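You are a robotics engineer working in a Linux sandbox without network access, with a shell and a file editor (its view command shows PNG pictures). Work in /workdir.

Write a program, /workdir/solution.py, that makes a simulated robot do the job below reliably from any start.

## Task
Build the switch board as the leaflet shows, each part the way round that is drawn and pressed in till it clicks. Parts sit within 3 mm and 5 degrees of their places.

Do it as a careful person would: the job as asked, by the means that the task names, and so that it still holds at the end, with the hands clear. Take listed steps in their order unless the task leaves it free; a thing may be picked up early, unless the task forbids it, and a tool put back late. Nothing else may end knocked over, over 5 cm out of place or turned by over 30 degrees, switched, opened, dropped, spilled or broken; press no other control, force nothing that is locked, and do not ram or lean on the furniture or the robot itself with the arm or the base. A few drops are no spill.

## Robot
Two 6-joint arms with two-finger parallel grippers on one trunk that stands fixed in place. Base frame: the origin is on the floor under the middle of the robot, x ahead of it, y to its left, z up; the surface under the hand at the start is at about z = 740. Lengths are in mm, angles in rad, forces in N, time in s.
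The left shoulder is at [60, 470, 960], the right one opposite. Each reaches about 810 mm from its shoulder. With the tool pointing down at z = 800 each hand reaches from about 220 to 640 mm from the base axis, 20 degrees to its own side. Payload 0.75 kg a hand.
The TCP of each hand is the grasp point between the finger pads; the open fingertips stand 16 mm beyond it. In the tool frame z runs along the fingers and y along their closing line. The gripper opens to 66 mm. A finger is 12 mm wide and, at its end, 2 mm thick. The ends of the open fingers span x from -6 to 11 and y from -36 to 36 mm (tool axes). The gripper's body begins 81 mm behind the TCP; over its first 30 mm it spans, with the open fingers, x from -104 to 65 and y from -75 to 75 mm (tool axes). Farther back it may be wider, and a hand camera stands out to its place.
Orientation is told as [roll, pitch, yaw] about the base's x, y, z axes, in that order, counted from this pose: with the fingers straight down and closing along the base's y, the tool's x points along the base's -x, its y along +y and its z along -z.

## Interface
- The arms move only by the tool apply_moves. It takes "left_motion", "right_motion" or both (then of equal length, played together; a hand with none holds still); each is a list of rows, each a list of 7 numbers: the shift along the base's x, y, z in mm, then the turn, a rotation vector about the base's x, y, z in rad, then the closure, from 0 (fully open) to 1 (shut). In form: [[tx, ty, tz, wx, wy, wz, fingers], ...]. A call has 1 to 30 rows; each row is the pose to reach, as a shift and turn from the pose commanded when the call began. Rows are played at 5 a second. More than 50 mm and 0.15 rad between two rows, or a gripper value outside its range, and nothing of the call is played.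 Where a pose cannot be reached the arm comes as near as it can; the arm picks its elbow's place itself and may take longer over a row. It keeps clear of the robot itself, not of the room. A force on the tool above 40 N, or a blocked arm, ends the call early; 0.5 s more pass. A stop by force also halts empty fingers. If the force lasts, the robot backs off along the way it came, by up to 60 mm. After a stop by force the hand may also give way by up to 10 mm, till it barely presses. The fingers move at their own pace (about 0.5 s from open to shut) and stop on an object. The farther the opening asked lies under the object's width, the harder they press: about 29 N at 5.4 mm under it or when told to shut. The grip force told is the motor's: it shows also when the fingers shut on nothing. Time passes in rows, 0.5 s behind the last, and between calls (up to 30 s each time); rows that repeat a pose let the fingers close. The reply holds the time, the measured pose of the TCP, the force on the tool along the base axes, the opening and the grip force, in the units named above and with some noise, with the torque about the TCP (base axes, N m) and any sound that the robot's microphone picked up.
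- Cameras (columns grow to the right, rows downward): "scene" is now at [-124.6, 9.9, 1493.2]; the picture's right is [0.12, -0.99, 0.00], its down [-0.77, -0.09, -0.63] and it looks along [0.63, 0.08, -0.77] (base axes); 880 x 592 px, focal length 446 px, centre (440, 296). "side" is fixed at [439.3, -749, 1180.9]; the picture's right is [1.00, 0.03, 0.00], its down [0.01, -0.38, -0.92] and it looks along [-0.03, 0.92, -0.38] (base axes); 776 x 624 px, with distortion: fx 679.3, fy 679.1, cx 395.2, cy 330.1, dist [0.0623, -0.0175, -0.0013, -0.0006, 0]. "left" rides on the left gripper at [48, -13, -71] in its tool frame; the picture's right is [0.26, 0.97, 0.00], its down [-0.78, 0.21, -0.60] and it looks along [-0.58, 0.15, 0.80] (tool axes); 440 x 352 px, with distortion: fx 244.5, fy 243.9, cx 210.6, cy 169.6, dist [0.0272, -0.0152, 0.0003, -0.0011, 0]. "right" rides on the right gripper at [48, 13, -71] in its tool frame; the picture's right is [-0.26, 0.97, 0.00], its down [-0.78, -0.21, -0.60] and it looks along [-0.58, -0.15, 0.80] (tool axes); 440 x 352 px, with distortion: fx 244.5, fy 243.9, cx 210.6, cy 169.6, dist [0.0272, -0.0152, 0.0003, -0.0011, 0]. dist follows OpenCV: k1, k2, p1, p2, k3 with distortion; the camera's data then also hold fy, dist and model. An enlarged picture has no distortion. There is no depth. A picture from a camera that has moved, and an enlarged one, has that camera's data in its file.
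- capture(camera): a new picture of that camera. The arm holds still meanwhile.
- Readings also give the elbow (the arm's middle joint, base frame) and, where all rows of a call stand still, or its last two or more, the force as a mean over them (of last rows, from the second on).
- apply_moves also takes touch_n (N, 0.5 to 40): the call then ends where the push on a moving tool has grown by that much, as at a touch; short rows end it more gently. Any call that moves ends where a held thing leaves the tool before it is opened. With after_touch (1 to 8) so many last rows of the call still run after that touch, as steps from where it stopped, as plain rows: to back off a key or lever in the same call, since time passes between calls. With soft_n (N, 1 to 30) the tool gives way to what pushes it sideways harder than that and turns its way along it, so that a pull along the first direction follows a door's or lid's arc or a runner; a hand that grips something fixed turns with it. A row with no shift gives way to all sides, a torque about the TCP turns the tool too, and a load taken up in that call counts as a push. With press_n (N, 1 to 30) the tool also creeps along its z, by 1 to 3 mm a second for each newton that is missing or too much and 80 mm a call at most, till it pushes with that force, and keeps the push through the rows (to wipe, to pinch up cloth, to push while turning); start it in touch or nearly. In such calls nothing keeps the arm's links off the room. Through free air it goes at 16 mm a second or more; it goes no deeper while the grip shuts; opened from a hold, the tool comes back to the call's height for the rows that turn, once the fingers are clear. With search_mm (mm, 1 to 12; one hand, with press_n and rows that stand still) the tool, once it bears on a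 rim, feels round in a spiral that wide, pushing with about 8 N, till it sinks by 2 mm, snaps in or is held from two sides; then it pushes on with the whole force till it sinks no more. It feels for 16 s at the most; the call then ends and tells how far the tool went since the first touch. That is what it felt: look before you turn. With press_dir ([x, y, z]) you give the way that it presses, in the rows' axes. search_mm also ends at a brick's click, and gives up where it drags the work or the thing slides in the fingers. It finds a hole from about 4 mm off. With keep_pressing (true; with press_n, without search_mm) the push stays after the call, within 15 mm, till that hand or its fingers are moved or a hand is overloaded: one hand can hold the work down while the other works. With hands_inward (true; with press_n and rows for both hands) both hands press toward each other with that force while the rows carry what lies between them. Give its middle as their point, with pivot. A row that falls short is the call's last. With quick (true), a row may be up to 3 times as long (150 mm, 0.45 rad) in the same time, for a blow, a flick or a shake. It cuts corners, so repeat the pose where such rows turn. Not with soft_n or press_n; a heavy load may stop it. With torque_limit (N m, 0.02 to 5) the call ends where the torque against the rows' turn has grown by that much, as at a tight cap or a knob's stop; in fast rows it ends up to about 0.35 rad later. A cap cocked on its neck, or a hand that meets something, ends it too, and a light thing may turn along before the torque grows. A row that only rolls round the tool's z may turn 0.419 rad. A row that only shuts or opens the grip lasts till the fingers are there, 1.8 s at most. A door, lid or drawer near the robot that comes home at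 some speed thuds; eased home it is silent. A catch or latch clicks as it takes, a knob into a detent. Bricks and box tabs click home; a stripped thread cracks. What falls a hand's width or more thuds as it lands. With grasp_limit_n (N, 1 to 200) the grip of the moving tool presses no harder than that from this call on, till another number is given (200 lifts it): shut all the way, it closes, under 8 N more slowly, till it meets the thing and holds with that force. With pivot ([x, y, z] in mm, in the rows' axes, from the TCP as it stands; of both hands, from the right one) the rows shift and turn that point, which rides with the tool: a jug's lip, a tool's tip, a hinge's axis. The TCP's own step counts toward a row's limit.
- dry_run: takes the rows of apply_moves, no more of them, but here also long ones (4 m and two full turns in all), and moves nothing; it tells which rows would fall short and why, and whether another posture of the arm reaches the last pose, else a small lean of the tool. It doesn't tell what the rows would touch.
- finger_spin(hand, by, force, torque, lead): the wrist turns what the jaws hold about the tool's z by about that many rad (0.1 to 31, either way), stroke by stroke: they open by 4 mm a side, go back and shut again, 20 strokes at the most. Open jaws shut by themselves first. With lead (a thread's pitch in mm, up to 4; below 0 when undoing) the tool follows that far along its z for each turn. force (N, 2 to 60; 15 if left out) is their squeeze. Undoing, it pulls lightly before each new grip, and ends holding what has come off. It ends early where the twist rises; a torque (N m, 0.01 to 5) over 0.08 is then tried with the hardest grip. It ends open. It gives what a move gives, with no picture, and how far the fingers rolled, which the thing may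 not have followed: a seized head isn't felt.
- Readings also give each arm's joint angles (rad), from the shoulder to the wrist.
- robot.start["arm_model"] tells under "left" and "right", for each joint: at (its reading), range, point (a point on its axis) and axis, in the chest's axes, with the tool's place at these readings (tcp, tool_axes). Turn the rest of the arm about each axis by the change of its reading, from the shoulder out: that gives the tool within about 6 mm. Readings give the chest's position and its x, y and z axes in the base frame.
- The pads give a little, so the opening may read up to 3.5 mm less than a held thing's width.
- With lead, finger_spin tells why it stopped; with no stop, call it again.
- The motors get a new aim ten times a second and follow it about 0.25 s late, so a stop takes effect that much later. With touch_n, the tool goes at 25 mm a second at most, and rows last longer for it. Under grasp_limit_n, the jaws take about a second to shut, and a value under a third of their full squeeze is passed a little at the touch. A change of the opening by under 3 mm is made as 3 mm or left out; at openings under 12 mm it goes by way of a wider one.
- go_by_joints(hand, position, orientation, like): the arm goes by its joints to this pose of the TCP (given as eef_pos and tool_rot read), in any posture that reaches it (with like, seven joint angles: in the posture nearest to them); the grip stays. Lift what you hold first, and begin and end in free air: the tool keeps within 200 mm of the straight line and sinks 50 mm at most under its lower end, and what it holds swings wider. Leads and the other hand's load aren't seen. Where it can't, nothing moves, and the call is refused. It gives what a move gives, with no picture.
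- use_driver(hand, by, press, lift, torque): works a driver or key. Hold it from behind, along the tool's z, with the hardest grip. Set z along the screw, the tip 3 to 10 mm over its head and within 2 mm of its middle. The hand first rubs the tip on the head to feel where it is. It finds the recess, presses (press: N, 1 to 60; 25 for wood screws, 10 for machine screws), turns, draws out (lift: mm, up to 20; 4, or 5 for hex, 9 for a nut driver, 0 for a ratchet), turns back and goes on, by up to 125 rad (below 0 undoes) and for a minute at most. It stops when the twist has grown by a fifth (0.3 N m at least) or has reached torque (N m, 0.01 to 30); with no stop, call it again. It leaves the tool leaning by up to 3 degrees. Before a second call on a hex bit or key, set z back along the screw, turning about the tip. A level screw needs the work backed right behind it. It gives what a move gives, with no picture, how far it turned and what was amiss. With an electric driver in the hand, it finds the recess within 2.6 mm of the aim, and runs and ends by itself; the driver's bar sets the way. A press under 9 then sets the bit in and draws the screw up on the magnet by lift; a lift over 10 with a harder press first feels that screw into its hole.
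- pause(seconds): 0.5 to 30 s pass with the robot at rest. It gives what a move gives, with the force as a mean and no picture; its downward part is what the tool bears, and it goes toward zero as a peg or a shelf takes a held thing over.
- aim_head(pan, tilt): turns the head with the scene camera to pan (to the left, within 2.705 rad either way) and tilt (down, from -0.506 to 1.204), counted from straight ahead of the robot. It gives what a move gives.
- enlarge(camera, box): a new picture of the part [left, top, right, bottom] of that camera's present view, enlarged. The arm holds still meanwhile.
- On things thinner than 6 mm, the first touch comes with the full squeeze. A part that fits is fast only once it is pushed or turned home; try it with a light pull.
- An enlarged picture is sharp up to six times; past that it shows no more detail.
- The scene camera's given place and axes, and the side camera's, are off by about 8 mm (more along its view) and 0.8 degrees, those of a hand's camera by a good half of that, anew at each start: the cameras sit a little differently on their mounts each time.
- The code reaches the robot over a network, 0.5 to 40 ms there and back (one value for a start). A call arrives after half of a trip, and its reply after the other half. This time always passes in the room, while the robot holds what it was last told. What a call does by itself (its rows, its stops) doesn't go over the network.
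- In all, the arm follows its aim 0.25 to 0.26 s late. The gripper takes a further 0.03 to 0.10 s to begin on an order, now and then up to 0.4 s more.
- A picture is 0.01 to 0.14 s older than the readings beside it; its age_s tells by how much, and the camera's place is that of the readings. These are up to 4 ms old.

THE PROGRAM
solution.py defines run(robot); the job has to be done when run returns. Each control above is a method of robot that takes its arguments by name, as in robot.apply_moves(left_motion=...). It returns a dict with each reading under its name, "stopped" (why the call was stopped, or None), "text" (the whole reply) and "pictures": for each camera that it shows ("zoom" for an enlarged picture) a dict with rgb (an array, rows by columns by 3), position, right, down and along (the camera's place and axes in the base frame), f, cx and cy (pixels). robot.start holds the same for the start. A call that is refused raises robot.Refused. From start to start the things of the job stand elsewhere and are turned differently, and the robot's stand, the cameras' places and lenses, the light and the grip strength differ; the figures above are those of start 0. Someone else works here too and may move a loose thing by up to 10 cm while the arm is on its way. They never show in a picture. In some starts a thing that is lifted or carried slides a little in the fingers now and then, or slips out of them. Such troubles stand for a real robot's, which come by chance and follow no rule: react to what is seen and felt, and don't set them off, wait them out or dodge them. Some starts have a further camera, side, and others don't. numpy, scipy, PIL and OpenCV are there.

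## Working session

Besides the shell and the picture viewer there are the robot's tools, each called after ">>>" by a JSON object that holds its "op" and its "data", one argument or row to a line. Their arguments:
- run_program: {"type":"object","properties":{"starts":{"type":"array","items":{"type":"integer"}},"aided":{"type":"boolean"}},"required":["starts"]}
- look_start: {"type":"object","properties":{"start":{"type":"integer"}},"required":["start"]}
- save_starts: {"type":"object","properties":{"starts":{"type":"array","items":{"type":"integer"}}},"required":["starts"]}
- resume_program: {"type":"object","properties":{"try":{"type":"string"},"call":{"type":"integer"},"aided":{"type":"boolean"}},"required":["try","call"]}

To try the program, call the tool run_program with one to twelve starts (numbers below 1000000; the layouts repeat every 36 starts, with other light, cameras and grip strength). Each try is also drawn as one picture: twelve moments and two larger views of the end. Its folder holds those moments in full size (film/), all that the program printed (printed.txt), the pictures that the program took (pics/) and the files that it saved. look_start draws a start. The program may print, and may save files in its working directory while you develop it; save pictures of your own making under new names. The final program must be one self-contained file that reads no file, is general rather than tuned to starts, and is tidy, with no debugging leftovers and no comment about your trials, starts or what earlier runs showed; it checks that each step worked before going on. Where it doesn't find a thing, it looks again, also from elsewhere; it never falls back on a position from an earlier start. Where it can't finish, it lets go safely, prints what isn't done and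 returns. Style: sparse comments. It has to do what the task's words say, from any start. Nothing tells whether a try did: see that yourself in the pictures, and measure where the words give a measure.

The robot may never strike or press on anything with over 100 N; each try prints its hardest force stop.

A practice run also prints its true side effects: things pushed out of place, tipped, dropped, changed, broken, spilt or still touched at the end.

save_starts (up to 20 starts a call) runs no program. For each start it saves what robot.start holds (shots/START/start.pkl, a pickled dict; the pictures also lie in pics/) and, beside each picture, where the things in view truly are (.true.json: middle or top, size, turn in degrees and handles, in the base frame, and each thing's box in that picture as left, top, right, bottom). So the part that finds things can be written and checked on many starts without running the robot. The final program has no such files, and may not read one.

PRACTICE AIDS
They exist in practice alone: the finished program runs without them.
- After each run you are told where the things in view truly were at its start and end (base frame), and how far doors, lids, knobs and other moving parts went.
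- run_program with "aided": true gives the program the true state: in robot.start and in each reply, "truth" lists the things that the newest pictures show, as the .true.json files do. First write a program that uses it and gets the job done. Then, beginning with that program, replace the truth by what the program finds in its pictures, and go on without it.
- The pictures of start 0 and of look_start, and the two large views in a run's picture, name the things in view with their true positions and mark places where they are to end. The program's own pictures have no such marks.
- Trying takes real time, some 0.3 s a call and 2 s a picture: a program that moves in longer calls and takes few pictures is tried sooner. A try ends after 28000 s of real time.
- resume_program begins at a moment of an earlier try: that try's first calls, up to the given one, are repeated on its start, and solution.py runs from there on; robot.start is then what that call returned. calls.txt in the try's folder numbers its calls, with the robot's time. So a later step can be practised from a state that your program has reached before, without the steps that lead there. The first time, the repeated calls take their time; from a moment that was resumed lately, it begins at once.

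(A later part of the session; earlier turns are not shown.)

>>> {"op": "run_program", "data": {
  "starts": [0,7,13,30],
  "aided": true
}}

```text
start 0: the program ran to its end; ended at 5 s after 13 calls; force stops 0; side effects: none; picture: runs/005_start0/film.png
truly, at the start (base frame, mm): neutral link middle [389.0, 20.0, 751.0], turned -92.0 degrees; earth link middle [412.0, 95.0, 751.0], turned -82.0 degrees; grid frame middle [589.0, 385.0, 758.0], turned 176.0 degrees; three-pin outlet middle [436.0, 563.0, 754.0], turned 136.0 degrees; three-pin outlet middle [349.0, -67.0, 754.0], turned 42.0 degrees; fan regulator middle [351.0, 433.0, 759.0], turned 107.0 degrees; light switch middle [507.0, 570.0, 756.0], turned 126.0 degrees; light switch middle [344.0, 191.0, 756.0], turned 39.0 degrees; light switch middle [343.0, 4.0, 756.0], turned -168.0 degrees; light switch middle [448.0, -13.0, 756.0], turned -108.0 degrees; light switch middle [381.0, -232.0, 756.0], turned 132.0 degrees; light switch middle [372.0, -182.0, 756.0], turned -92.0 degrees; fuse base middle [363.0, 83.0, 754.0], turned -177.0 degrees; neon indicator middle [420.0, 221.0, 754.0], turned -11.0 degrees; bell push middle [454.0, -89.0, 756.0], turned 132.0 degrees; aerial outlet middle [430.0, 427.0, 757.0], turned -34.0 degrees
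truly, at the end (base frame, mm): neutral link middle [389.0, 20.0, 751.0], turned -92.0 degrees; earth link middle [412.0, 95.0, 751.0], turned -82.0 degrees; grid frame middle [589.0, 385.0, 758.0], turned 176.0 degrees; three-pin outlet middle [436.0, 563.0, 754.0], turned 136.0 degrees; three-pin outlet middle [349.0, -67.0, 754.0], turned 42.0 degrees; fan regulator middle [351.0, 433.0, 759.0], turned 107.0 degrees; light switch middle [507.0, 570.0, 756.0], turned 126.0 degrees; light switch middle [344.0, 191.0, 756.0], turned 39.0 degrees; light switch middle [343.0, 4.0, 756.0], turned -168.0 degrees; light switch middle [448.0, -13.0, 756.0], turned -108.0 degrees; light switch middle [381.0, -232.0, 756.0], turned 132.0 degrees; light switch middle [372.0, -182.0, 756.0], turned -92.0 degrees; fuse base middle [363.0, 83.0, 754.0], turned -177.0 degrees; neon indicator middle [420.0, 221.0, 754.0], turned -11.0 degrees; bell push middle [454.0, -89.0, 756.0], turned 132.0 degrees; aerial outlet middle [430.0, 427.0, 757.0], turned -34.0 degrees

start 7: the program ran to its end; ended at 5 s after 13 calls; force stops 0; side effects: none; picture: runs/005_start7/film.png
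truly, at the start (base frame, mm): neutral link middle [326.0, -371.0, 751.0], turned -24.0 degrees; earth link middle [285.0, -119.0, 751.0], turned 116.0 degrees; grid frame middle [565.0, 44.0, 758.0], turned -85.0 degrees; three-pin outlet middle [371.0, -193.0, 754.0], turned -118.0 degrees; three-pin outlet middle [295.0, -440.0, 754.0], turned -88.0 degrees; fan regulator middle [327.0, 50.0, 759.0], turned 110.0 degrees; light switch middle [400.0, 29.0, 756.0], turned 16.0 degrees; light switch middle [338.0, -599.0, 756.0], turned 165.0 degrees; light switch middle [281.0, 230.0, 756.0], turned 18.0 degrees; light switch middle [313.0, -262.0, 756.0], turned 58.0 degrees; light switch middle [397.0, -654.0, 756.0], turned 98.0 degrees; light switch middle [297.0, -510.0, 756.0], turned -9.0 degrees; fuse base middle [667.0, -302.0, 754.0], turned 21.0 degrees; neon indicator middle [399.0, 97.0, 754.0], turned -168.0 degrees; bell push middle [383.0, -424.0, 756.0], turned -83.0 degrees; aerial outlet middle [394.0, -87.0, 757.0], turned 124.0 degrees
truly, at the end (base frame, mm): neutral link middle [326.0, -371.0, 751.0], turned -24.0 degrees; earth link middle [285.0, -119.0, 751.0], turned 116.0 degrees; grid frame middle [565.0, 44.0, 758.0], turned -85.0 degrees; three-pin outlet middle [371.0, -193.0, 754.0], turned -118.0 degrees; three-pin outlet middle [295.0, -440.0, 754.0], turned -88.0 degrees; fan regulator middle [327.0, 50.0, 759.0], turned 110.0 degrees; light switch middle [400.0, 29.0, 756.0], turned 16.0 degrees; light switch middle [338.0, -599.0, 756.0], turned 165.0 degrees; light switch middle [281.0, 230.0, 756.0], turned 18.0 degrees; light switch middle [313.0, -262.0, 756.0], turned 58.0 degrees; light switch middle [397.0,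 -654.0, 756.0], turned 98.0 degrees; light switch middle [297.0, -510.0, 756.0], turned -9.0 degrees; fuse base middle [667.0, -302.0, 754.0], turned 21.0 degrees; neon indicator middle [399.0, 97.0, 754.0], turned -168.0 degrees; bell push middle [383.0, -424.0, 756.0], turned -83.0 degrees; aerial outlet middle [394.0, -87.0, 757.0], turned 124.0 degrees

start 13: the program ran to its end; ended at 5 s after 13 calls; force stops 0; side effects: none; picture: runs/005_start13/film.png
truly, at the start (base frame, mm): neutral link middle [384.0, -323.0, 751.0], turned -89.0 degrees; earth link middle [459.0, 159.0, 751.0], turned 31.0 degrees; grid frame middle [630.0, 325.0, 758.0], turned -90.0 degrees; three-pin outlet middle [387.0, 85.0, 754.0], turned -122.0 degrees; three-pin outlet middle [405.0, -158.0, 754.0], turned -147.0 degrees; fan regulator middle [451.0, -23.0, 759.0], turned 104.0 degrees; light switch middle [583.0, 492.0, 756.0], turned -131.0 degrees; light switch middle [599.0, 174.0, 756.0], turned 117.0 degrees; light switch middle [508.0, 386.0, 756.0], turned -95.0 degrees; light switch middle [497.0, -168.0, 756.0], turned 47.0 degrees; light switch middle [466.0, -93.0, 756.0], turned -75.0 degrees; light switch middle [401.0, -240.0, 756.0], turned -157.0 degrees; fuse base middle [367.0, -24.0, 754.0], turned -118.0 degrees; neon indicator middle [478.0, 248.0, 754.0], turned -32.0 degrees; bell push middle [475.0, -244.0, 756.0], turned -171.0 degrees; aerial outlet middle [390.0, 255.0, 757.0], turned 51.0 degrees
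truly, at the end (base frame, mm): neutral link middle [384.0, -323.0, 751.0], turned -89.0 degrees; earth link middle [459.0, 159.0, 751.0], turned 31.0 degrees; grid frame middle [630.0, 325.0, 758.0], turned -90.0 degrees; three-pin outlet middle [387.0, 85.0, 754.0], turned -122.0 degrees; three-pin outlet middle [405.0, -158.0, 754.0], turned -147.0 degrees; fan regulator middle [451.0, -23.0, 759.0], turned 104.0 degrees; light switch middle [583.0, 492.0, 756.0], turned -131.0 degrees; light switch middle [599.0, 174.0, 756.0], turned 117.0 degrees; light switch middle [508.0, 386.0, 756.0], turned -95.0 degrees; light switch middle [497.0, -168.0, 756.0], turned 47.0 degrees; light switch middle [466.0, -93.0, 756.0], turned -75.0 degrees; light switch middle [401.0, -240.0, 756.0], turned -157.0 degrees; fuse base middle [367.0, -24.0, 754.0], turned -118.0 degrees; neon indicator middle [478.0, 248.0, 754.0], turned -32.0 degrees; bell push middle [475.0, -244.0, 756.0], turned -171.0 degrees; aerial outlet middle [390.0, 255.0, 757.0], turned 51.0 degrees

start 30: the program ran to its end; ended at 5 s after 13 calls; force stops 0; side effects: none; picture: runs/005_start30/film.png
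truly, at the start (base frame, mm): neutral link middle [453.0, 88.0, 751.0], turned -109.0 degrees; earth link middle [652.0, 262.0, 751.0], turned -94.0 degrees; grid frame middle [687.0, 423.0, 758.0], turned 14.0 degrees; three-pin outlet middle [430.0, 249.0, 754.0], turned -62.0 degrees; three-pin outlet middle [408.0, -111.0, 754.0], turned 142.0 degrees; fan regulator middle [488.0, 450.0, 759.0], turned 151.0 degrees; light switch middle [492.0, 268.0, 756.0], turned 178.0 degrees; light switch middle [491.0, -51.0, 756.0], turned 43.0 degrees; light switch middle [388.0, 376.0, 756.0], turned -10.0 degrees; light switch middle [571.0, -50.0, 756.0], turned -1.0 degrees; light switch middle [489.0, -304.0, 756.0], turned 31.0 degrees; light switch middle [416.0, -298.0, 756.0], turned 85.0 degrees; fuse base middle [478.0, 0.0, 754.0], turned -87.0 degrees; neon indicator middle [484.0, 533.0, 754.0], turned 98.0 degrees; bell push middle [489.0, -140.0, 756.0], turned 92.0 degrees; aerial outlet middle [383.0, 2.0, 757.0], turned -150.0 degrees
truly, at the end (base frame, mm): neutral link middle [453.0, 88.0, 751.0], turned -109.0 degrees; earth link middle [652.0, 262.0, 751.0], turned -94.0 degrees; grid frame middle [687.0, 423.0, 758.0], turned 14.0 degrees; three-pin outlet middle [430.0, 249.0, 754.0], turned -62.0 degrees; three-pin outlet middle [408.0, -111.0, 754.0], turned 142.0 degrees; fan regulator middle [488.0, 450.0, 759.0], turned 151.0 degrees; light switch middle [492.0, 268.0, 756.0], turned 178.0 degrees; light switch middle [491.0, -51.0, 756.0], turned 43.0 degrees; light switch middle [388.0, 376.0, 756.0], turned -10.0 degrees; light switch middle [571.0, -50.0, 756.0], turned -1.0 degrees; light switch middle [489.0, -304.0, 756.0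], turned 31.0 degrees; light switch middle [416.0, -298.0, 756.0], turned 85.0 degrees; fuse base middle [478.0, 0.0, 754.0], turned -87.0 degrees; neon indicator middle [484.0, 533.0, 754.0], turned 98.0 degrees; bell push middle [489.0, -140.0, 756.0], turned 92.0 degrees; aerial outlet middle [383.0, 2.0, 757.0], turned -150.0 degrees
```

```bash
ls /workdir/runs
```

```text
002_start1
004_start0
005_start0
005_start13
005_start30
005_start7
```

```bash
cd /workdir; ls runs/005_start13/pics; cat > util.py <<'E'
import json,numpy as np,cv2,glob,pickle
def load(path):
    path=path.replace('.png','')
    p=json.load(open(path+'.json'))
    for k in ('position','right','down','along'): p[k]=np.array(p[k],float)
    p['rgb']=cv2.imread(path+'.png')[...,::-1].copy()
    return p
def back(p,u,v,z):
    d=p['along']+p['right']*(u-p['cx'])/p['f']+p['down']*(v-p['cy'])/p.get('fy',p['f'])
    return p['position']+d*(z-p['position'][2])/d[2]
def proj(p,P):
    d=np.array(P,float)-p['position']; w=d@p['along']
    return np.stack([p['cx']+p['f']*(d@p['right'])/w,p['cy']+p.get('fy',p['f'])*(d@p['down'])/w],-1)
def truth(s):
    things={}
    for f in glob.glob(f'/workdir/shots/{s%36}/pics/*.true.json'):
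        for t in json.load(open(f))['things']:
            things[(t['name'],tuple(t['centre']))]=t
    return list(things.values())
def montage(ims,cols,out,size=None):
    ims=[cv2.resize(i,size,interpolation=cv2.INTER_AREA) if size else i for i in ims]
    while len(ims)%cols: ims.append(np.zeros_like(ims[0]))
    cv2.imwrite(out,np.vstack([np.hstack(ims[i:i+cols]) for i in range(0,len(ims),cols)])[...,::-1])
E
python3 - <<'E'
from util import *
np.set_printoptions(precision=1,suppress=True)
p=load('runs/004_start0/pics/011_zoom')
for z in (790,800,805):
    c=[back(p,u,v,z) for u,v in ((89,393),(696,444),(735,104),(187,64))]
    print(z,np.array(c)[:,:2].tolist().__len__(),np.array(c)[:,:2].ravel(),np.mean(c,0))
print([back(p,u,v,740) for u,v in ((58,519),(731,576))])
p=load('runs/004_start0/pics/013_zoom')
print(back(p,582,323,769),'fuse base true 363,83')
print(back(p,566,204,762),'earth true 412,95')
E
```

```text
000_left.json
000_left.png
000_right.json
000_right.png
000_scene.json
000_scene.png
000_side.json
000_side.png
003_scene.json
003_scene.png
004_zoom.json
004_zoom.png
005_zoom.json
005_zoom.png
006_zoom.json
006_zoom.png
007_zoom.json
007_zoom.png
008_zoom.json
008_zoom.png
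009_zoom.json
009_zoom.png
010_zoom.json
010_zoom.png
011_zoom.json
011_zoom.png
012_zoom.json
012_zoom.png
013_zoom.json
013_zoom.png
790 4 [490.9 248.5 492.8  40.4 663.5  41.3 660.9 250.1] [577. 145. 790.]
800 4 [482.1 245.1 484.   40.  652.3  40.8 649.7 246.6] [567.  143.1 800. ]
805 4 [477.7 243.4 479.6  39.7 646.7  40.6 644.1 244.9] [562.  142.2 805. ]
[array([474.6, 262.6, 740. ]), array([477.5,  25. , 740. ])]
[378.4  85.8 769. ] fuse base true 363,83
[429.9  98.  762. ] earth true 412,95
```

View /workdir/runs/005_start13/film.png

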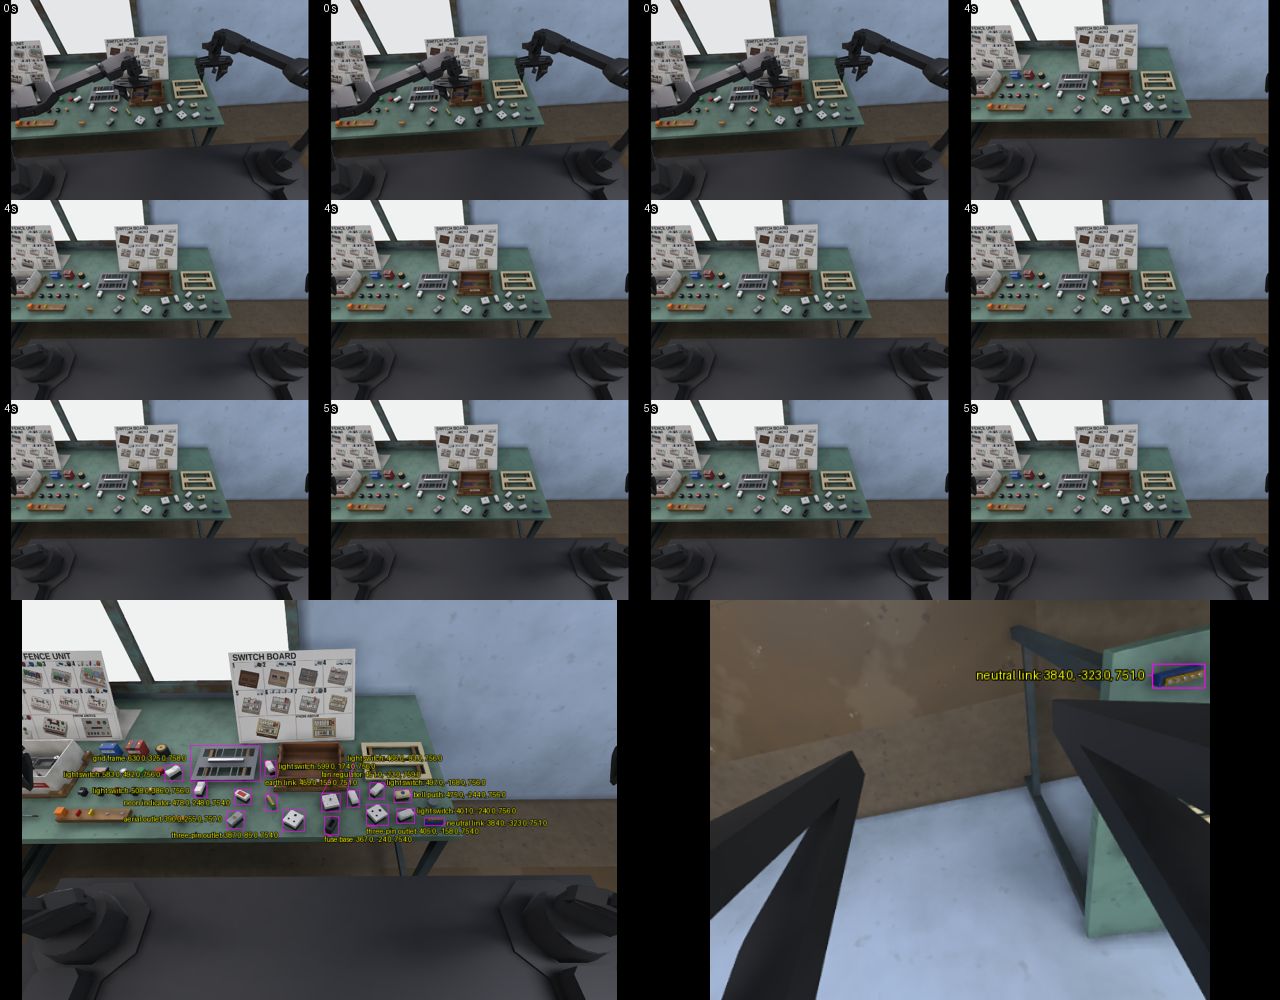

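```bash
cd /workdir; python3 - <<'E'
from util import *
montage([load(f'runs/005_start{s}/pics/{n}_zoom')['rgb'] for s,n in ((7,'012'),(13,'013'),(30,'013'),(13,'009'))],2,'tmp/a.png')
E
```

```text
(no output)
```

View /workdir/tmp/a.png

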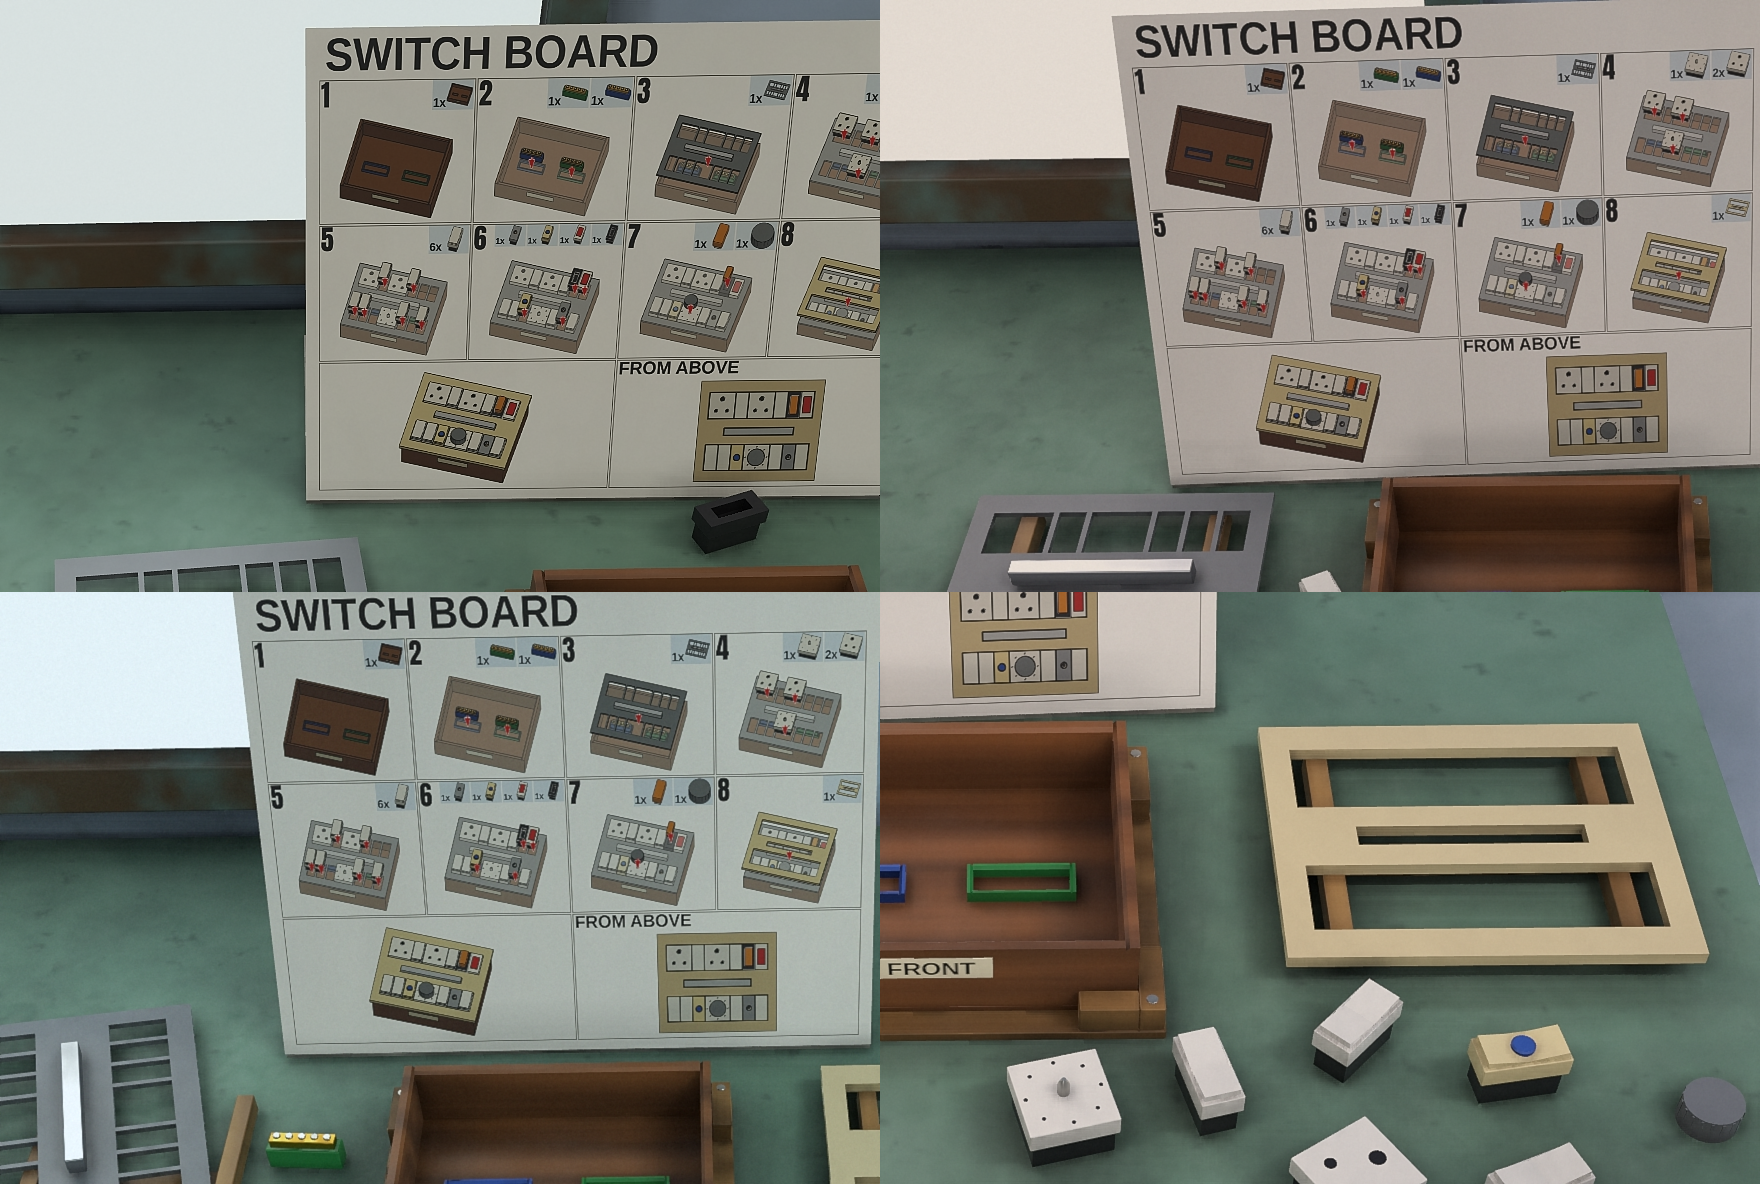

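```bash
cd /workdir; cat > solution.py <<'E'
import numpy as np, pickle
from scipy.spatial.transform import Rotation as Rot
np.set_printoptions(precision=3,suppress=True,linewidth=200)
def proj(p,P):
    d=np.array(P,float)-p['position']; w=d@p['along']
    return np.array([p['cx']+p['f']*(d@p['right'])/w,p['cy']+p['f']*(d@p['down'])/w]),w
def zoom(robot,cam,p,P,half):
    c,w=proj(p,P); hw=p['f']*half/w; hh=hw*p['rgb'].shape[0]/p['rgb'].shape[1]
    r=robot.enlarge(camera=cam,box=[c[0]-hw,c[1]-hh,c[0]+hw,c[1]+hh]); print(cam,r['text'],r['pictures']['zoom']['rgb'].shape)
def run(robot):
    s=robot.start
    L=np.array([380,330,900])-np.array(s['left_eef_pos']); R=np.array([230,-600,1050])-np.array(s['right_eef_pos'])
    n=14
    r=robot.apply_moves(left_motion=[[*(L*(i+1)/n),0,0,0,0] for i in range(n)],right_motion=[[*(R*(i+1)/n),0,0,0,0] for i in range(n)])
    print(r.keys())
    p=s['pictures']['side']
    for P,h in (([381,-215,756],55),([430,-120,756],55),([365,-30,756],55),([400,90,756],55),([350,380,756],70),([550,140,780],130),([580,-160,750],110),([589,385,758],120),([380,330,940],100)):
        zoom(robot,'side',p,P,h)
    robot.capture(camera='left')
    for b in ([0,0,440,352],[110,88,330,264],[170,100,270,180]):
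        r=robot.enlarge(camera='left',box=b); print(r['text'],{k:(v if k!='rgb' else v.shape) for k,v in r['pictures']['zoom'].items()})
    print(r.keys())
    log=[]
    for ax in range(3):
        c=0
        for d in [2]*6+[-2]*10+[2]*4:
            m=[0]*7; m[ax]=d; c+=d
            r=robot.apply_moves(left_motion=[m])
            print(ax,c,r['left_eef_pos'],r['left_tool_rot'],r['left_joint angles'],r['left_contact_force'])
    r=robot.pause(seconds=3);print(r['text'])
    r=robot.dry_run(left_motion=[[100,0,0,0,0,0,0],[200,0,0,0,0,0,0],[250,0,-100,0,0,0,0],[260,0,-100,0,0,0,0],[270,0,-100,0,0,0,0],[300,0,-100,0,0,0,0]]);print(r)
E
```

```text
(no output)
```

>>> {"op": "run_program", "data": {
  "starts": [0],
  "aided": true
}}

```text
start 0: the program ran to its end; ended at 50 s after 76 calls; force stops 0; side effects: none; picture: runs/006_start0/film.png
truly, at the start (base frame, mm): neutral link middle [389.0, 20.0, 751.0], turned -92.0 degrees; earth link middle [412.0, 95.0, 751.0], turned -82.0 degrees; grid frame middle [589.0, 385.0, 758.0], turned 176.0 degrees; three-pin outlet middle [436.0, 563.0, 754.0], turned 136.0 degrees; three-pin outlet middle [349.0, -67.0, 754.0], turned 42.0 degrees; fan regulator middle [351.0, 433.0, 759.0], turned 107.0 degrees; light switch middle [507.0, 570.0, 756.0], turned 126.0 degrees; light switch middle [344.0, 191.0, 756.0], turned 39.0 degrees; light switch middle [343.0, 4.0, 756.0], turned -168.0 degrees; light switch middle [448.0, -13.0, 756.0], turned -108.0 degrees; light switch middle [381.0, -232.0, 756.0], turned 132.0 degrees; light switch middle [372.0, -182.0, 756.0], turned -92.0 degrees; fuse base middle [363.0, 83.0, 754.0], turned -177.0 degrees; neon indicator middle [420.0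, 221.0, 754.0], turned -11.0 degrees; bell push middle [454.0, -89.0, 756.0], turned 132.0 degrees; aerial outlet middle [430.0, 427.0, 757.0], turned -34.0 degrees
truly, at the end (base frame, mm): neutral link middle [389.0, 20.0, 751.0], turned -92.0 degrees; earth link middle [412.0, 95.0, 751.0], turned -82.0 degrees; grid frame middle [589.0, 385.0, 758.0], turned 176.0 degrees; three-pin outlet middle [436.0, 563.0, 754.0], turned 136.0 degrees; three-pin outlet middle [349.0, -67.0, 754.0], turned 42.0 degrees; fan regulator middle [351.0, 433.0, 759.0], turned 107.0 degrees; light switch middle [507.0, 570.0, 756.0], turned 126.0 degrees; light switch middle [344.0, 191.0, 756.0], turned 39.0 degrees; light switch middle [343.0, 4.0, 756.0], turned -168.0 degrees; light switch middle [448.0, -13.0, 756.0], turned -108.0 degrees; light switch middle [381.0, -232.0, 756.0], turned 132.0 degrees; light switch middle [372.0, -182.0, 756.0], turned -92.0 degrees; fuse base middle [363.0, 83.0, 754.0], turned -177.0 degrees; neon indicator middle [420.0, 221.0, 754.0], turned -11.0 degrees; bell push middle [454.0, -89.0, 756.0], turned 132.0 degrees; aerial outlet middle [430.0, 427.0, 757.0], turned -34.0 degrees
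int 2 at its end (1 is at the shoulder); short by 32.0 mm and 0.0 rad; no clear posture reaches the last pose from here; it does with the tool turned by [0.0, -0.524, 0.0] rad about the base axes)', 'truth': [{'name': 'neutral link', 'centre': [389.0, 20.0, 751.0], 'size': [50.0, 14.0, 22.0], 'yaw': -92.0, 'tilt': 0, 'foot_top_z': [740.0, 762.0]}, {'name': 'earth link', 'centre': [412.0, 95.0, 751.0], 'size': [50.0, 14.0, 22.0], 'yaw': -82.0, 'tilt': 0, 'foot_top_z': [740.0, 762.0]}, {'name': 'grid frame', 'centre': [589.0, 385.0, 758.0], 'size': [204.0, 166.0, 23.0], 'yaw': 176.0, 'tilt': 2, 'foot_top_z': [744.0, 772.0]}, {'name': 'three-pin outlet', 'centre': [436.0, 563.0, 754.0], 'size': [44.0, 44.0, 29.0], 'yaw': 136.0, 'tilt': 0, 'foot_top_z': [740.0, 769.0]}, {'name': 'three-pin outlet', 'centre': [349.0, -67.0, 754.0], 'size': [44.0, 44.0, 29.0], 'yaw': 42.0, 'tilt': 0, 'foot_top_z': [740.0, 769.0]}, {'name': 'fan regulator', 'centre': [351.0, 433.0, 759.0], 'size': [44.0, 44.0, 39.0], 'yaw': 107.0, 'tilt': 0, 'foot_top_z': [740.0, 779.0]}, {'name': 'light switch', 'centre': [507.0, 570.0, 756.0], 'size': [22.0, 44.0, 32.0], 'yaw': 126.0, 'tilt': 0, 'foot_top_z': [740.0, 772.0]}, {'name': 'light switch', 'centre': [344.0, 191.0, 756.0], 'size': [22.0, 44.0, 32.0], 'yaw': 39.0, 'tilt': 0, 'foot_top_z': [740.0, 772.0]}, {'name': 'light switch', 'centre': [343.0, 4.0, 756.0], 'size': [22.0, 44.0, 32.0], 'yaw': -168.0, 'tilt': 0, 'foot_top_z': [740.0, 772.0]}, {'name': 'light switch', 'centre': [448.0, -13.0, 756.0], 'size': [22.0, 44.0, 32.0], 'yaw': -108.0, 'tilt': 0, 'foot_top_z': [740.0, 772.0]}, {'name': 'light switch', 'centre': [381.0, -232.0, 756.0], 'size': [22.0, 44.0, 32.0], 'yaw': 132.0, 'tilt': 0, 'foot_top_z': [740.0, 772.0]}, {'name': 'light switch', 'centre':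 [372.0, -182.0, 756.0], 'size': [22.0, 44.0, 32.0], 'yaw': -92.0, 'tilt': 0, 'foot_top_z': [740.0, 772.0]}, {'name': 'fuse base', 'centre': [363.0, 83.0, 754.0], 'size': [22.0, 44.0, 29.0], 'yaw': -177.0, 'tilt': 0, 'foot_top_z': [740.0, 769.0]}, {'name': 'neon indicator', 'centre': [420.0, 221.0, 754.0], 'size': [22.0, 44.0, 29.0], 'yaw': -11.0, 'tilt': 0, 'foot_top_z': [740.0, 769.0]}, {'name': 'bell push', 'centre': [454.0, -89.0, 756.0], 'size': [22.0, 44.0, 32.0], 'yaw': 132.0, 'tilt': 0, 'foot_top_z': [740.0, 772.0]}, {'name': 'aerial outlet', 'centre': [430.0, 427.0, 757.0], 'size': [22.0, 44.0, 34.0], 'yaw': -34.0, 'tilt': 0, 'foot_top_z': [740.0, 774.0]}], 'pictures': {}}
```

```bash
cd /workdir; d=$(ls -d runs/* | tail -1); ls $d/pics | grep png | tr '\n' ' '; cat $d/printed.txt | cut -c1-600 | head -62
```

```text
000_left.png 000_right.png 000_scene.png 000_side.png 002_zoom.png 003_zoom.png 004_zoom.png 005_zoom.png 006_zoom.png 007_zoom.png 008_zoom.png 009_zoom.png 010_zoom.png 011_left.png 012_zoom.png 013_zoom.png 014_zoom.png dict_keys(['stopped', 'text', 'time_s', 'left_eef_pos', 'left_tool_rot', 'left_contact_force', 'left_torque', 'left_opening', 'left_grip_force', 'left_joint angles', 'left_elbow', 'right_eef_pos', 'right_tool_rot', 'right_contact_force', 'right_torque', 'right_opening', 'right_grip_force', 'right_joint angles', 'right_elbow', "left joints allow a turn about the tool's z of", "right joints allow a turn about the tool's z of", 'chest position', 'chest axes', 'head pan, tilt', 'truth', 'pictures'])
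side 6.85 times; it has an f, cx and cy of its own (628, 776, 3)
side 7.73 times; it has an f, cx and cy of its own (628, 776, 3)
side 8.62 times; it has an f, cx and cy of its own (628, 776, 3)
side 9.75 times; it has an f, cx and cy of its own (628, 776, 3)
side 9.86 times; it has an f, cx and cy of its own (628, 776, 3)
side 4.29 times; it has an f, cx and cy of its own (628, 776, 3)
side 3.69 times; it has an f, cx and cy of its own (628, 776, 3)
side 5.76 times; it has an f, cx and cy of its own (628, 776, 3)
side 6.24 times; it has an f, cx and cy of its own (628, 776, 3)
1.00 times; it has an f, cx and cy of its own {'position': array([331.2, 316.6, 974.4]), 'right': array([-0.256,  0.967,  0.005]), 'down': array([0.783, 0.205, 0.588]), 'along': array([ 0.567,  0.155, -0.809]), 'f': 244.6, 'cx': 210.5, 'cy': 169.0, 'age_s': 0.036, 'rgb': (351, 440, 3)}
1.99 times; it has an f, cx and cy of its own {'position': array([331.2, 316.6, 974.4]), 'right': array([-0.256,  0.967,  0.005]), 'down': array([0.783, 0.205, 0.588]), 'along': array([ 0.567,  0.155, -0.809]), 'f': 487.5, 'cx': 201.1, 'cy': 162.6, 'age_s': 0.046, 'rgb': (351, 440, 3)}
4.38 times; it has an f, cx and cy of its own {'position': array([331.2, 316.6, 974.4]), 'right': array([-0.256,  0.967,  0.005]), 'down': array([0.783, 0.205, 0.588]), 'along': array([ 0.567,  0.155, -0.809]), 'f': 1071.7, 'cx': 178.8, 'cy': 305.1, 'age_s': 0.033, 'rgb': (351, 440, 3)}
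dict_keys(['stopped', 'text', '4.38 times; it has an f, cx and cy of its own', 'truth', 'pictures'])
0 2 [378.9, 330.6, 903.1] [0.002, 0.014, 0.0] [0.41, 0.105, 0.0, 1.988, 0.003, 1.065, 0.407] [-0.2, -1.0, 1.9]
0 4 [379.3, 331.3, 903.0] [0.002, 0.014, 0.0] [0.408, 0.105, 0.0, 1.986, 0.003, 1.065, 0.405] [-9.7, 3.7, -1.4]
0 6 [381.8, 331.3, 904.2] [0.0, 0.009, 0.0] [0.405, 0.106, 0.0, 1.979, 0.003, 1.065, 0.401] [-11.2, 3.9, -0.3]
0 8 [383.9, 331.0, 904.1] [0.0, 0.009, 0.0] [0.403, 0.113, 0.0, 1.972, 0.003, 1.065, 0.4] [-10.8, 4.7, -0.9]
0 10 [386.6, 330.6, 904.1] [0.0, 0.007, 0.0] [0.401, 0.119, 0.0, 1.965, 0.003, 1.065, 0.398] [-11.6, 3.9, -2.1]
0 12 [389.1, 330.9, 903.5] [-0.002, 0.006, 0.0] [0.398, 0.126, 0.0, 1.957, 0.003, 1.065, 0.396] [-10.5, 4.6, -3.2]
0 10 [389.3, 331.2, 903.5] [-0.002, 0.006, 0.0] [0.396, 0.126, 0.0, 1.957, 0.003, 1.065, 0.394] [-3.7, 0.5, -0.5]
0 8 [389.3, 331.3, 903.4] [-0.002, 0.006, 0.0] [0.396, 0.126, 0.0, 1.957, 0.003, 1.065, 0.394] [4.9, -0.9, 1.9]
0 6 [387.4, 331.2, 902.2] [0.0, 0.011, 0.0] [0.398, 0.126, 0.0, 1.962, 0.003, 1.065, 0.394] [7.2, -2.3, 0.0]
0 4 [384.1, 332.2, 899.6] [0.006, 0.019, 0.0] [0.4, 0.126, 0.0, 1.972, 0.003, 1.065, 0.396] [11.6, -3.1, -0.2]
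0 2 [381.4, 332.6, 897.9] [0.007, 0.026, 0.0] [0.401, 0.126, 0.0, 1.979, 0.003, 1.065, 0.398] [11.7, -3.4, -1.3]
0 0 [379.3, 332.9, 897.0] [0.009, 0.028, 0.0] [0.403, 0.124, 0.0, 1.986, 0.003, 1.063, 0.4] [13.0, -4.5, -1.4]
0 -2 [376.6, 332.8, 897.5] [0.009, 0.028, 0.0] [0.407, 0.115, 0.0, 1.997, 0.005, 1.061, 0.403] [12.4, -4.7, -1.5]
0 -4 [374.7, 332.1, 897.8] [0.009, 0.028, -0.002] [0.41, 0.11, 0.0, 2.0, 0.005, 1.061, 0.407] [12.7, -5.2, -1.5]
0 -6 [372.8, 332.2, 897.2] [0.009, 0.028, -0.002] [0.412, 0.105, 0.0, 2.009, 0.005, 1.056, 0.408] [12.9, -4.4, -0.5]
0 -8 [371.4, 331.7, 898.0] [0.007, 0.026, 0.0] [0.415, 0.099, 0.0, 2.012, 0.005, 1.056, 0.412] [12.9, -4.1, -1.5]
0 -6 [370.6, 331.7, 897.7] [0.009, 0.026, 0.0] [0.417, 0.099, 0.0, 2.016, 0.005, 1.056, 0.412] [6.6, -2.1, -1.5]
0 -4 [370.7, 331.6, 897.9] [0.007, 0.026, 0.0] [0.417, 0.099, 0.0, 2.016, 0.005, 1.056, 0.412] [-0.8, -0.1, -3.8]
0 -2 [372.8, 331.2, 899.5] [0.006, 0.021, 0.0] [0.415, 0.099, 0.0, 2.009, 0.005, 1.056, 0.412] [-6.8, 1.5, -3.8]
0 0 [376.0, 330.4, 901.5] [0.002, 0.012, 0.0] [0.414, 0.099, 0.0, 2.0, 0.005, 1.056, 0.41] [-9.4, 3.0, -4.2]
1 2 [376.8, 331.9, 901.9] [0.002, 0.012, 0.0] [0.408, 0.099, 0.0, 2.0, 0.005, 1.056, 0.405] [-6.3, 1.9, -2.3]
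1 4 [377.5, 333.0, 902.0] [0.002, 0.012, 0.0] [0.405, 0.099, 0.0, 1.998, 0.005, 1.056, 0.401] [-1.9, 0.1, -1.1]
1 6 [378.4, 334.5, 901.9] [0.002, 0.012, 0.0] [0.4, 0.099, 0.0, 2.0, 0.005, 1.056, 0.398] [2.8, -2.0, -0.1]
1 8 [379.2, 337.4, 901.8] [0.002, 0.012, 0.0] [0.393, 0.099, 0.0, 2.0, 0.005, 1.056, 0.389] [6.6, -4.1, 0.7]
1 10 [379.6, 338.7, 901.5] [0.002, 0.014, 0.0] [0.387, 0.099, 0.0, 2.0, 0.005, 1.056, 0.384] [7.1, -3.8, 1.4]
1 12 [379.3, 340.7, 901.1] [0.002, 0.016, 0.0] [0.382, 0.099, 0.0, 2.004, 0.005, 1.056, 0.379] [6.5, -4.5, 1.9]
1 10 [379.2, 340.8, 901.0] [0.002, 0.016, 0.0] [0.382, 0.098, 0.0, 2.004, 0.005, 1.056, 0.379] [6.2, -2.4, -0.3]
1 8 [378.6, 339.4, 900.9] [0.002, 0.016, 0.0] [0.387, 0.098, 0.0, 2.004, 0.005, 1.056, 0.382] [3.0, -0.4, -1.5]
1 6 [378.1, 338.3, 901.1] [0.002, 0.016, 0.0] [0.391, 0.098, 0.0, 2.004, 0.005, 1.056, 0.387] [-0.6, 1.9, -2.1]
1 4 [377.5, 336.1, 901.2] [0.002, 0.016, 0.0] [0.396, 0.098, 0.0, 2.004, 0.005, 1.056, 0.393] [-2.7, 2.9, -0.4]
1 2 [376.7, 334.0, 901.4] [0.002, 0.014, 0.0] [0.403, 0.098, 0.0, 2.002, 0.005, 1.056, 0.4] [-6.4, 4.4, -3.9]
1 0 [376.1, 332.2, 901.5] [0.002, 0.014, 0.0] [0.408, 0.098, 0.0, 2.002, 0.005, 1.056, 0.405] [-8.7, 5.1, -2.9]
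1 -2 [377.1, 330.2, 902.7] [0.0, 0.01, 0.0] [0.414, 0.098, 0.0, 1.997, 0.005, 1.056, 0.408] [-9.8, 5.2, -2.1]
1 -4 [377.3, 328.5, 903.4] [-0.002, 0.007, 0.0] [0.417, 0.098, 0.0, 1.995, 0.005, 1.056, 0.414] [-10.0, 5.4, -2.1]
1 -6 [376.8, 326.4, 903.4] [-0.002, 0.007, 0.0] [0.422, 0.098, 0.0, 1.993, 0.005, 1.056, 0.419] [-10.6, 5.6, -1.0]
1 -8 [377.5, 324.2, 903.9] [-0.002, 0.005, 0.0] [0.428, 0.101, 0.0, 1.988, 0.005, 1.056, 0.426] [-9.4, 6.0, -2.0]
1 -6 [377.6, 324.0, 903.9] [-0.002, 0.005, 0.0] [0.429, 0.103, 0.0, 1.986, 0.005, 1.056, 0.426] [-5.3, 1.8, -1.1]
1 -4 [378.4, 325.3, 904.1] [-0.002, 0.005, 0.0] [0.424, 0.103, 0.0, 1.986, 0.005, 1.056, 0.421] [-2.6, 0.0, 1.5]
1 -2 [379.4, 327.2, 904.0] [-0.002, 0.005, 0.0] [0.419, 0.103, 0.0, 1.986, 0.005, 1.056, 0.415] [2.0, -2.3, 1.1]
1 0 [379.1, 329.0, 903.2] [-0.002, 0.007, 0.0] [0.414, 0.103, 0.0, 1.99, 0.005, 1.056, 0.41] [5.3, -3.1, 2.6]
2 2 [379.0, 329.3, 903.2] [0.0, 0.009, 0.0] [0.414, 0.103, 0.0, 1.99, 0.005, 1.058, 0.41] [2.1, -1.4, -0.6]
2 4 [377.6, 330.1, 903.1] [0.002, 0.016, 0.0] [0.412, 0.103, 0.0, 1.99, 0.005, 1.065, 0.408] [-1.9, 0.0, -3.4]
2 6 [376.8, 330.6, 903.2] [0.005, 0.021, 0.0] [0.412, 0.103, 0.0, 1.99, 0.005, 1.07, 0.408] [-0.9, 0.4, -5.1]
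2 8 [375.6, 330.9, 904.1] [0.007, 0.026, 0.0] [0.412, 0.103, 0.0, 1.986, 0.005, 1.08, 0.408] [-2.5, 1.3, -7.5]
2 10 [375.6, 331.0, 905.0] [0.009, 0.03, 0.0] [0.412, 0.103, 0.0, 1.983, 0.005, 1.086, 0.408] [-1.8, -0.1, -7.6]
2 12 [375.9, 330.9, 906.3] [0.009, 0.031, 0.0] [0.412, 0.103, 0.0, 1.979, 0.005, 1.094, 0.408] [-0.9, 0.7, -9.1]
2 10 [376.0, 330.9, 906.6] [0.009, 0.031, 0.0] [0.412, 0.101, 0.0, 1.977, 0.005, 1.094, 0.408] [2.6, -1.7, -3.2]
2 8 [377.2, 330.5, 906.7] [0.007, 0.025, 0.0] [0.412, 0.101, 0.0, 1.977, 0.005, 1.089, 0.408] [4.7, -2.6, -0.6]
```

```bash
cd /workdir; tail -1 runs/006_start0/printed.txt | cut -c1-700; python3 - <<'E'
from util import *
montage([load(f'runs/006_start0/pics/{n:03d}_zoom')['rgb'] for n in (2,3,4,5)],2,'tmp/a.png')
montage([load(f'runs/006_start0/pics/{n:03d}_zoom')['rgb'] for n in (6,7,9,10)],2,'tmp/b.png')
montage([load(f'runs/006_start0/pics/{n}')['rgb'][:351] for n in ('011_left','012_zoom','013_zoom','014_zoom')],2,'tmp/c.png')
E
```

```text
{'stopped': None, 'text': 'left hand would fall short: row 6 (row 6: joint 2 at its end (1 is at the shoulder); short by 32.0 mm and 0.0 rad; no clear posture reaches the last pose from here; it does with the tool turned by [0.0, -0.524, 0.0] rad about the base axes)', 'left hand would fall short': 'row 6 (row 6: joint 2 at its end (1 is at the shoulder); short by 32.0 mm and 0.0 rad; no clear posture reaches the last pose from here; it does with the tool turned by [0.0, -0.524, 0.0] rad about the base axes)', 'truth': [{'name': 'neutral link', 'centre': [389.0, 20.0, 751.0], 'size': [50.0, 14.0, 22.0], 'yaw': -92.0, 'tilt': 0, 'foot_top_z': [740.0, 762.0]}, {'name': 'earth link', 'centre': 
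```

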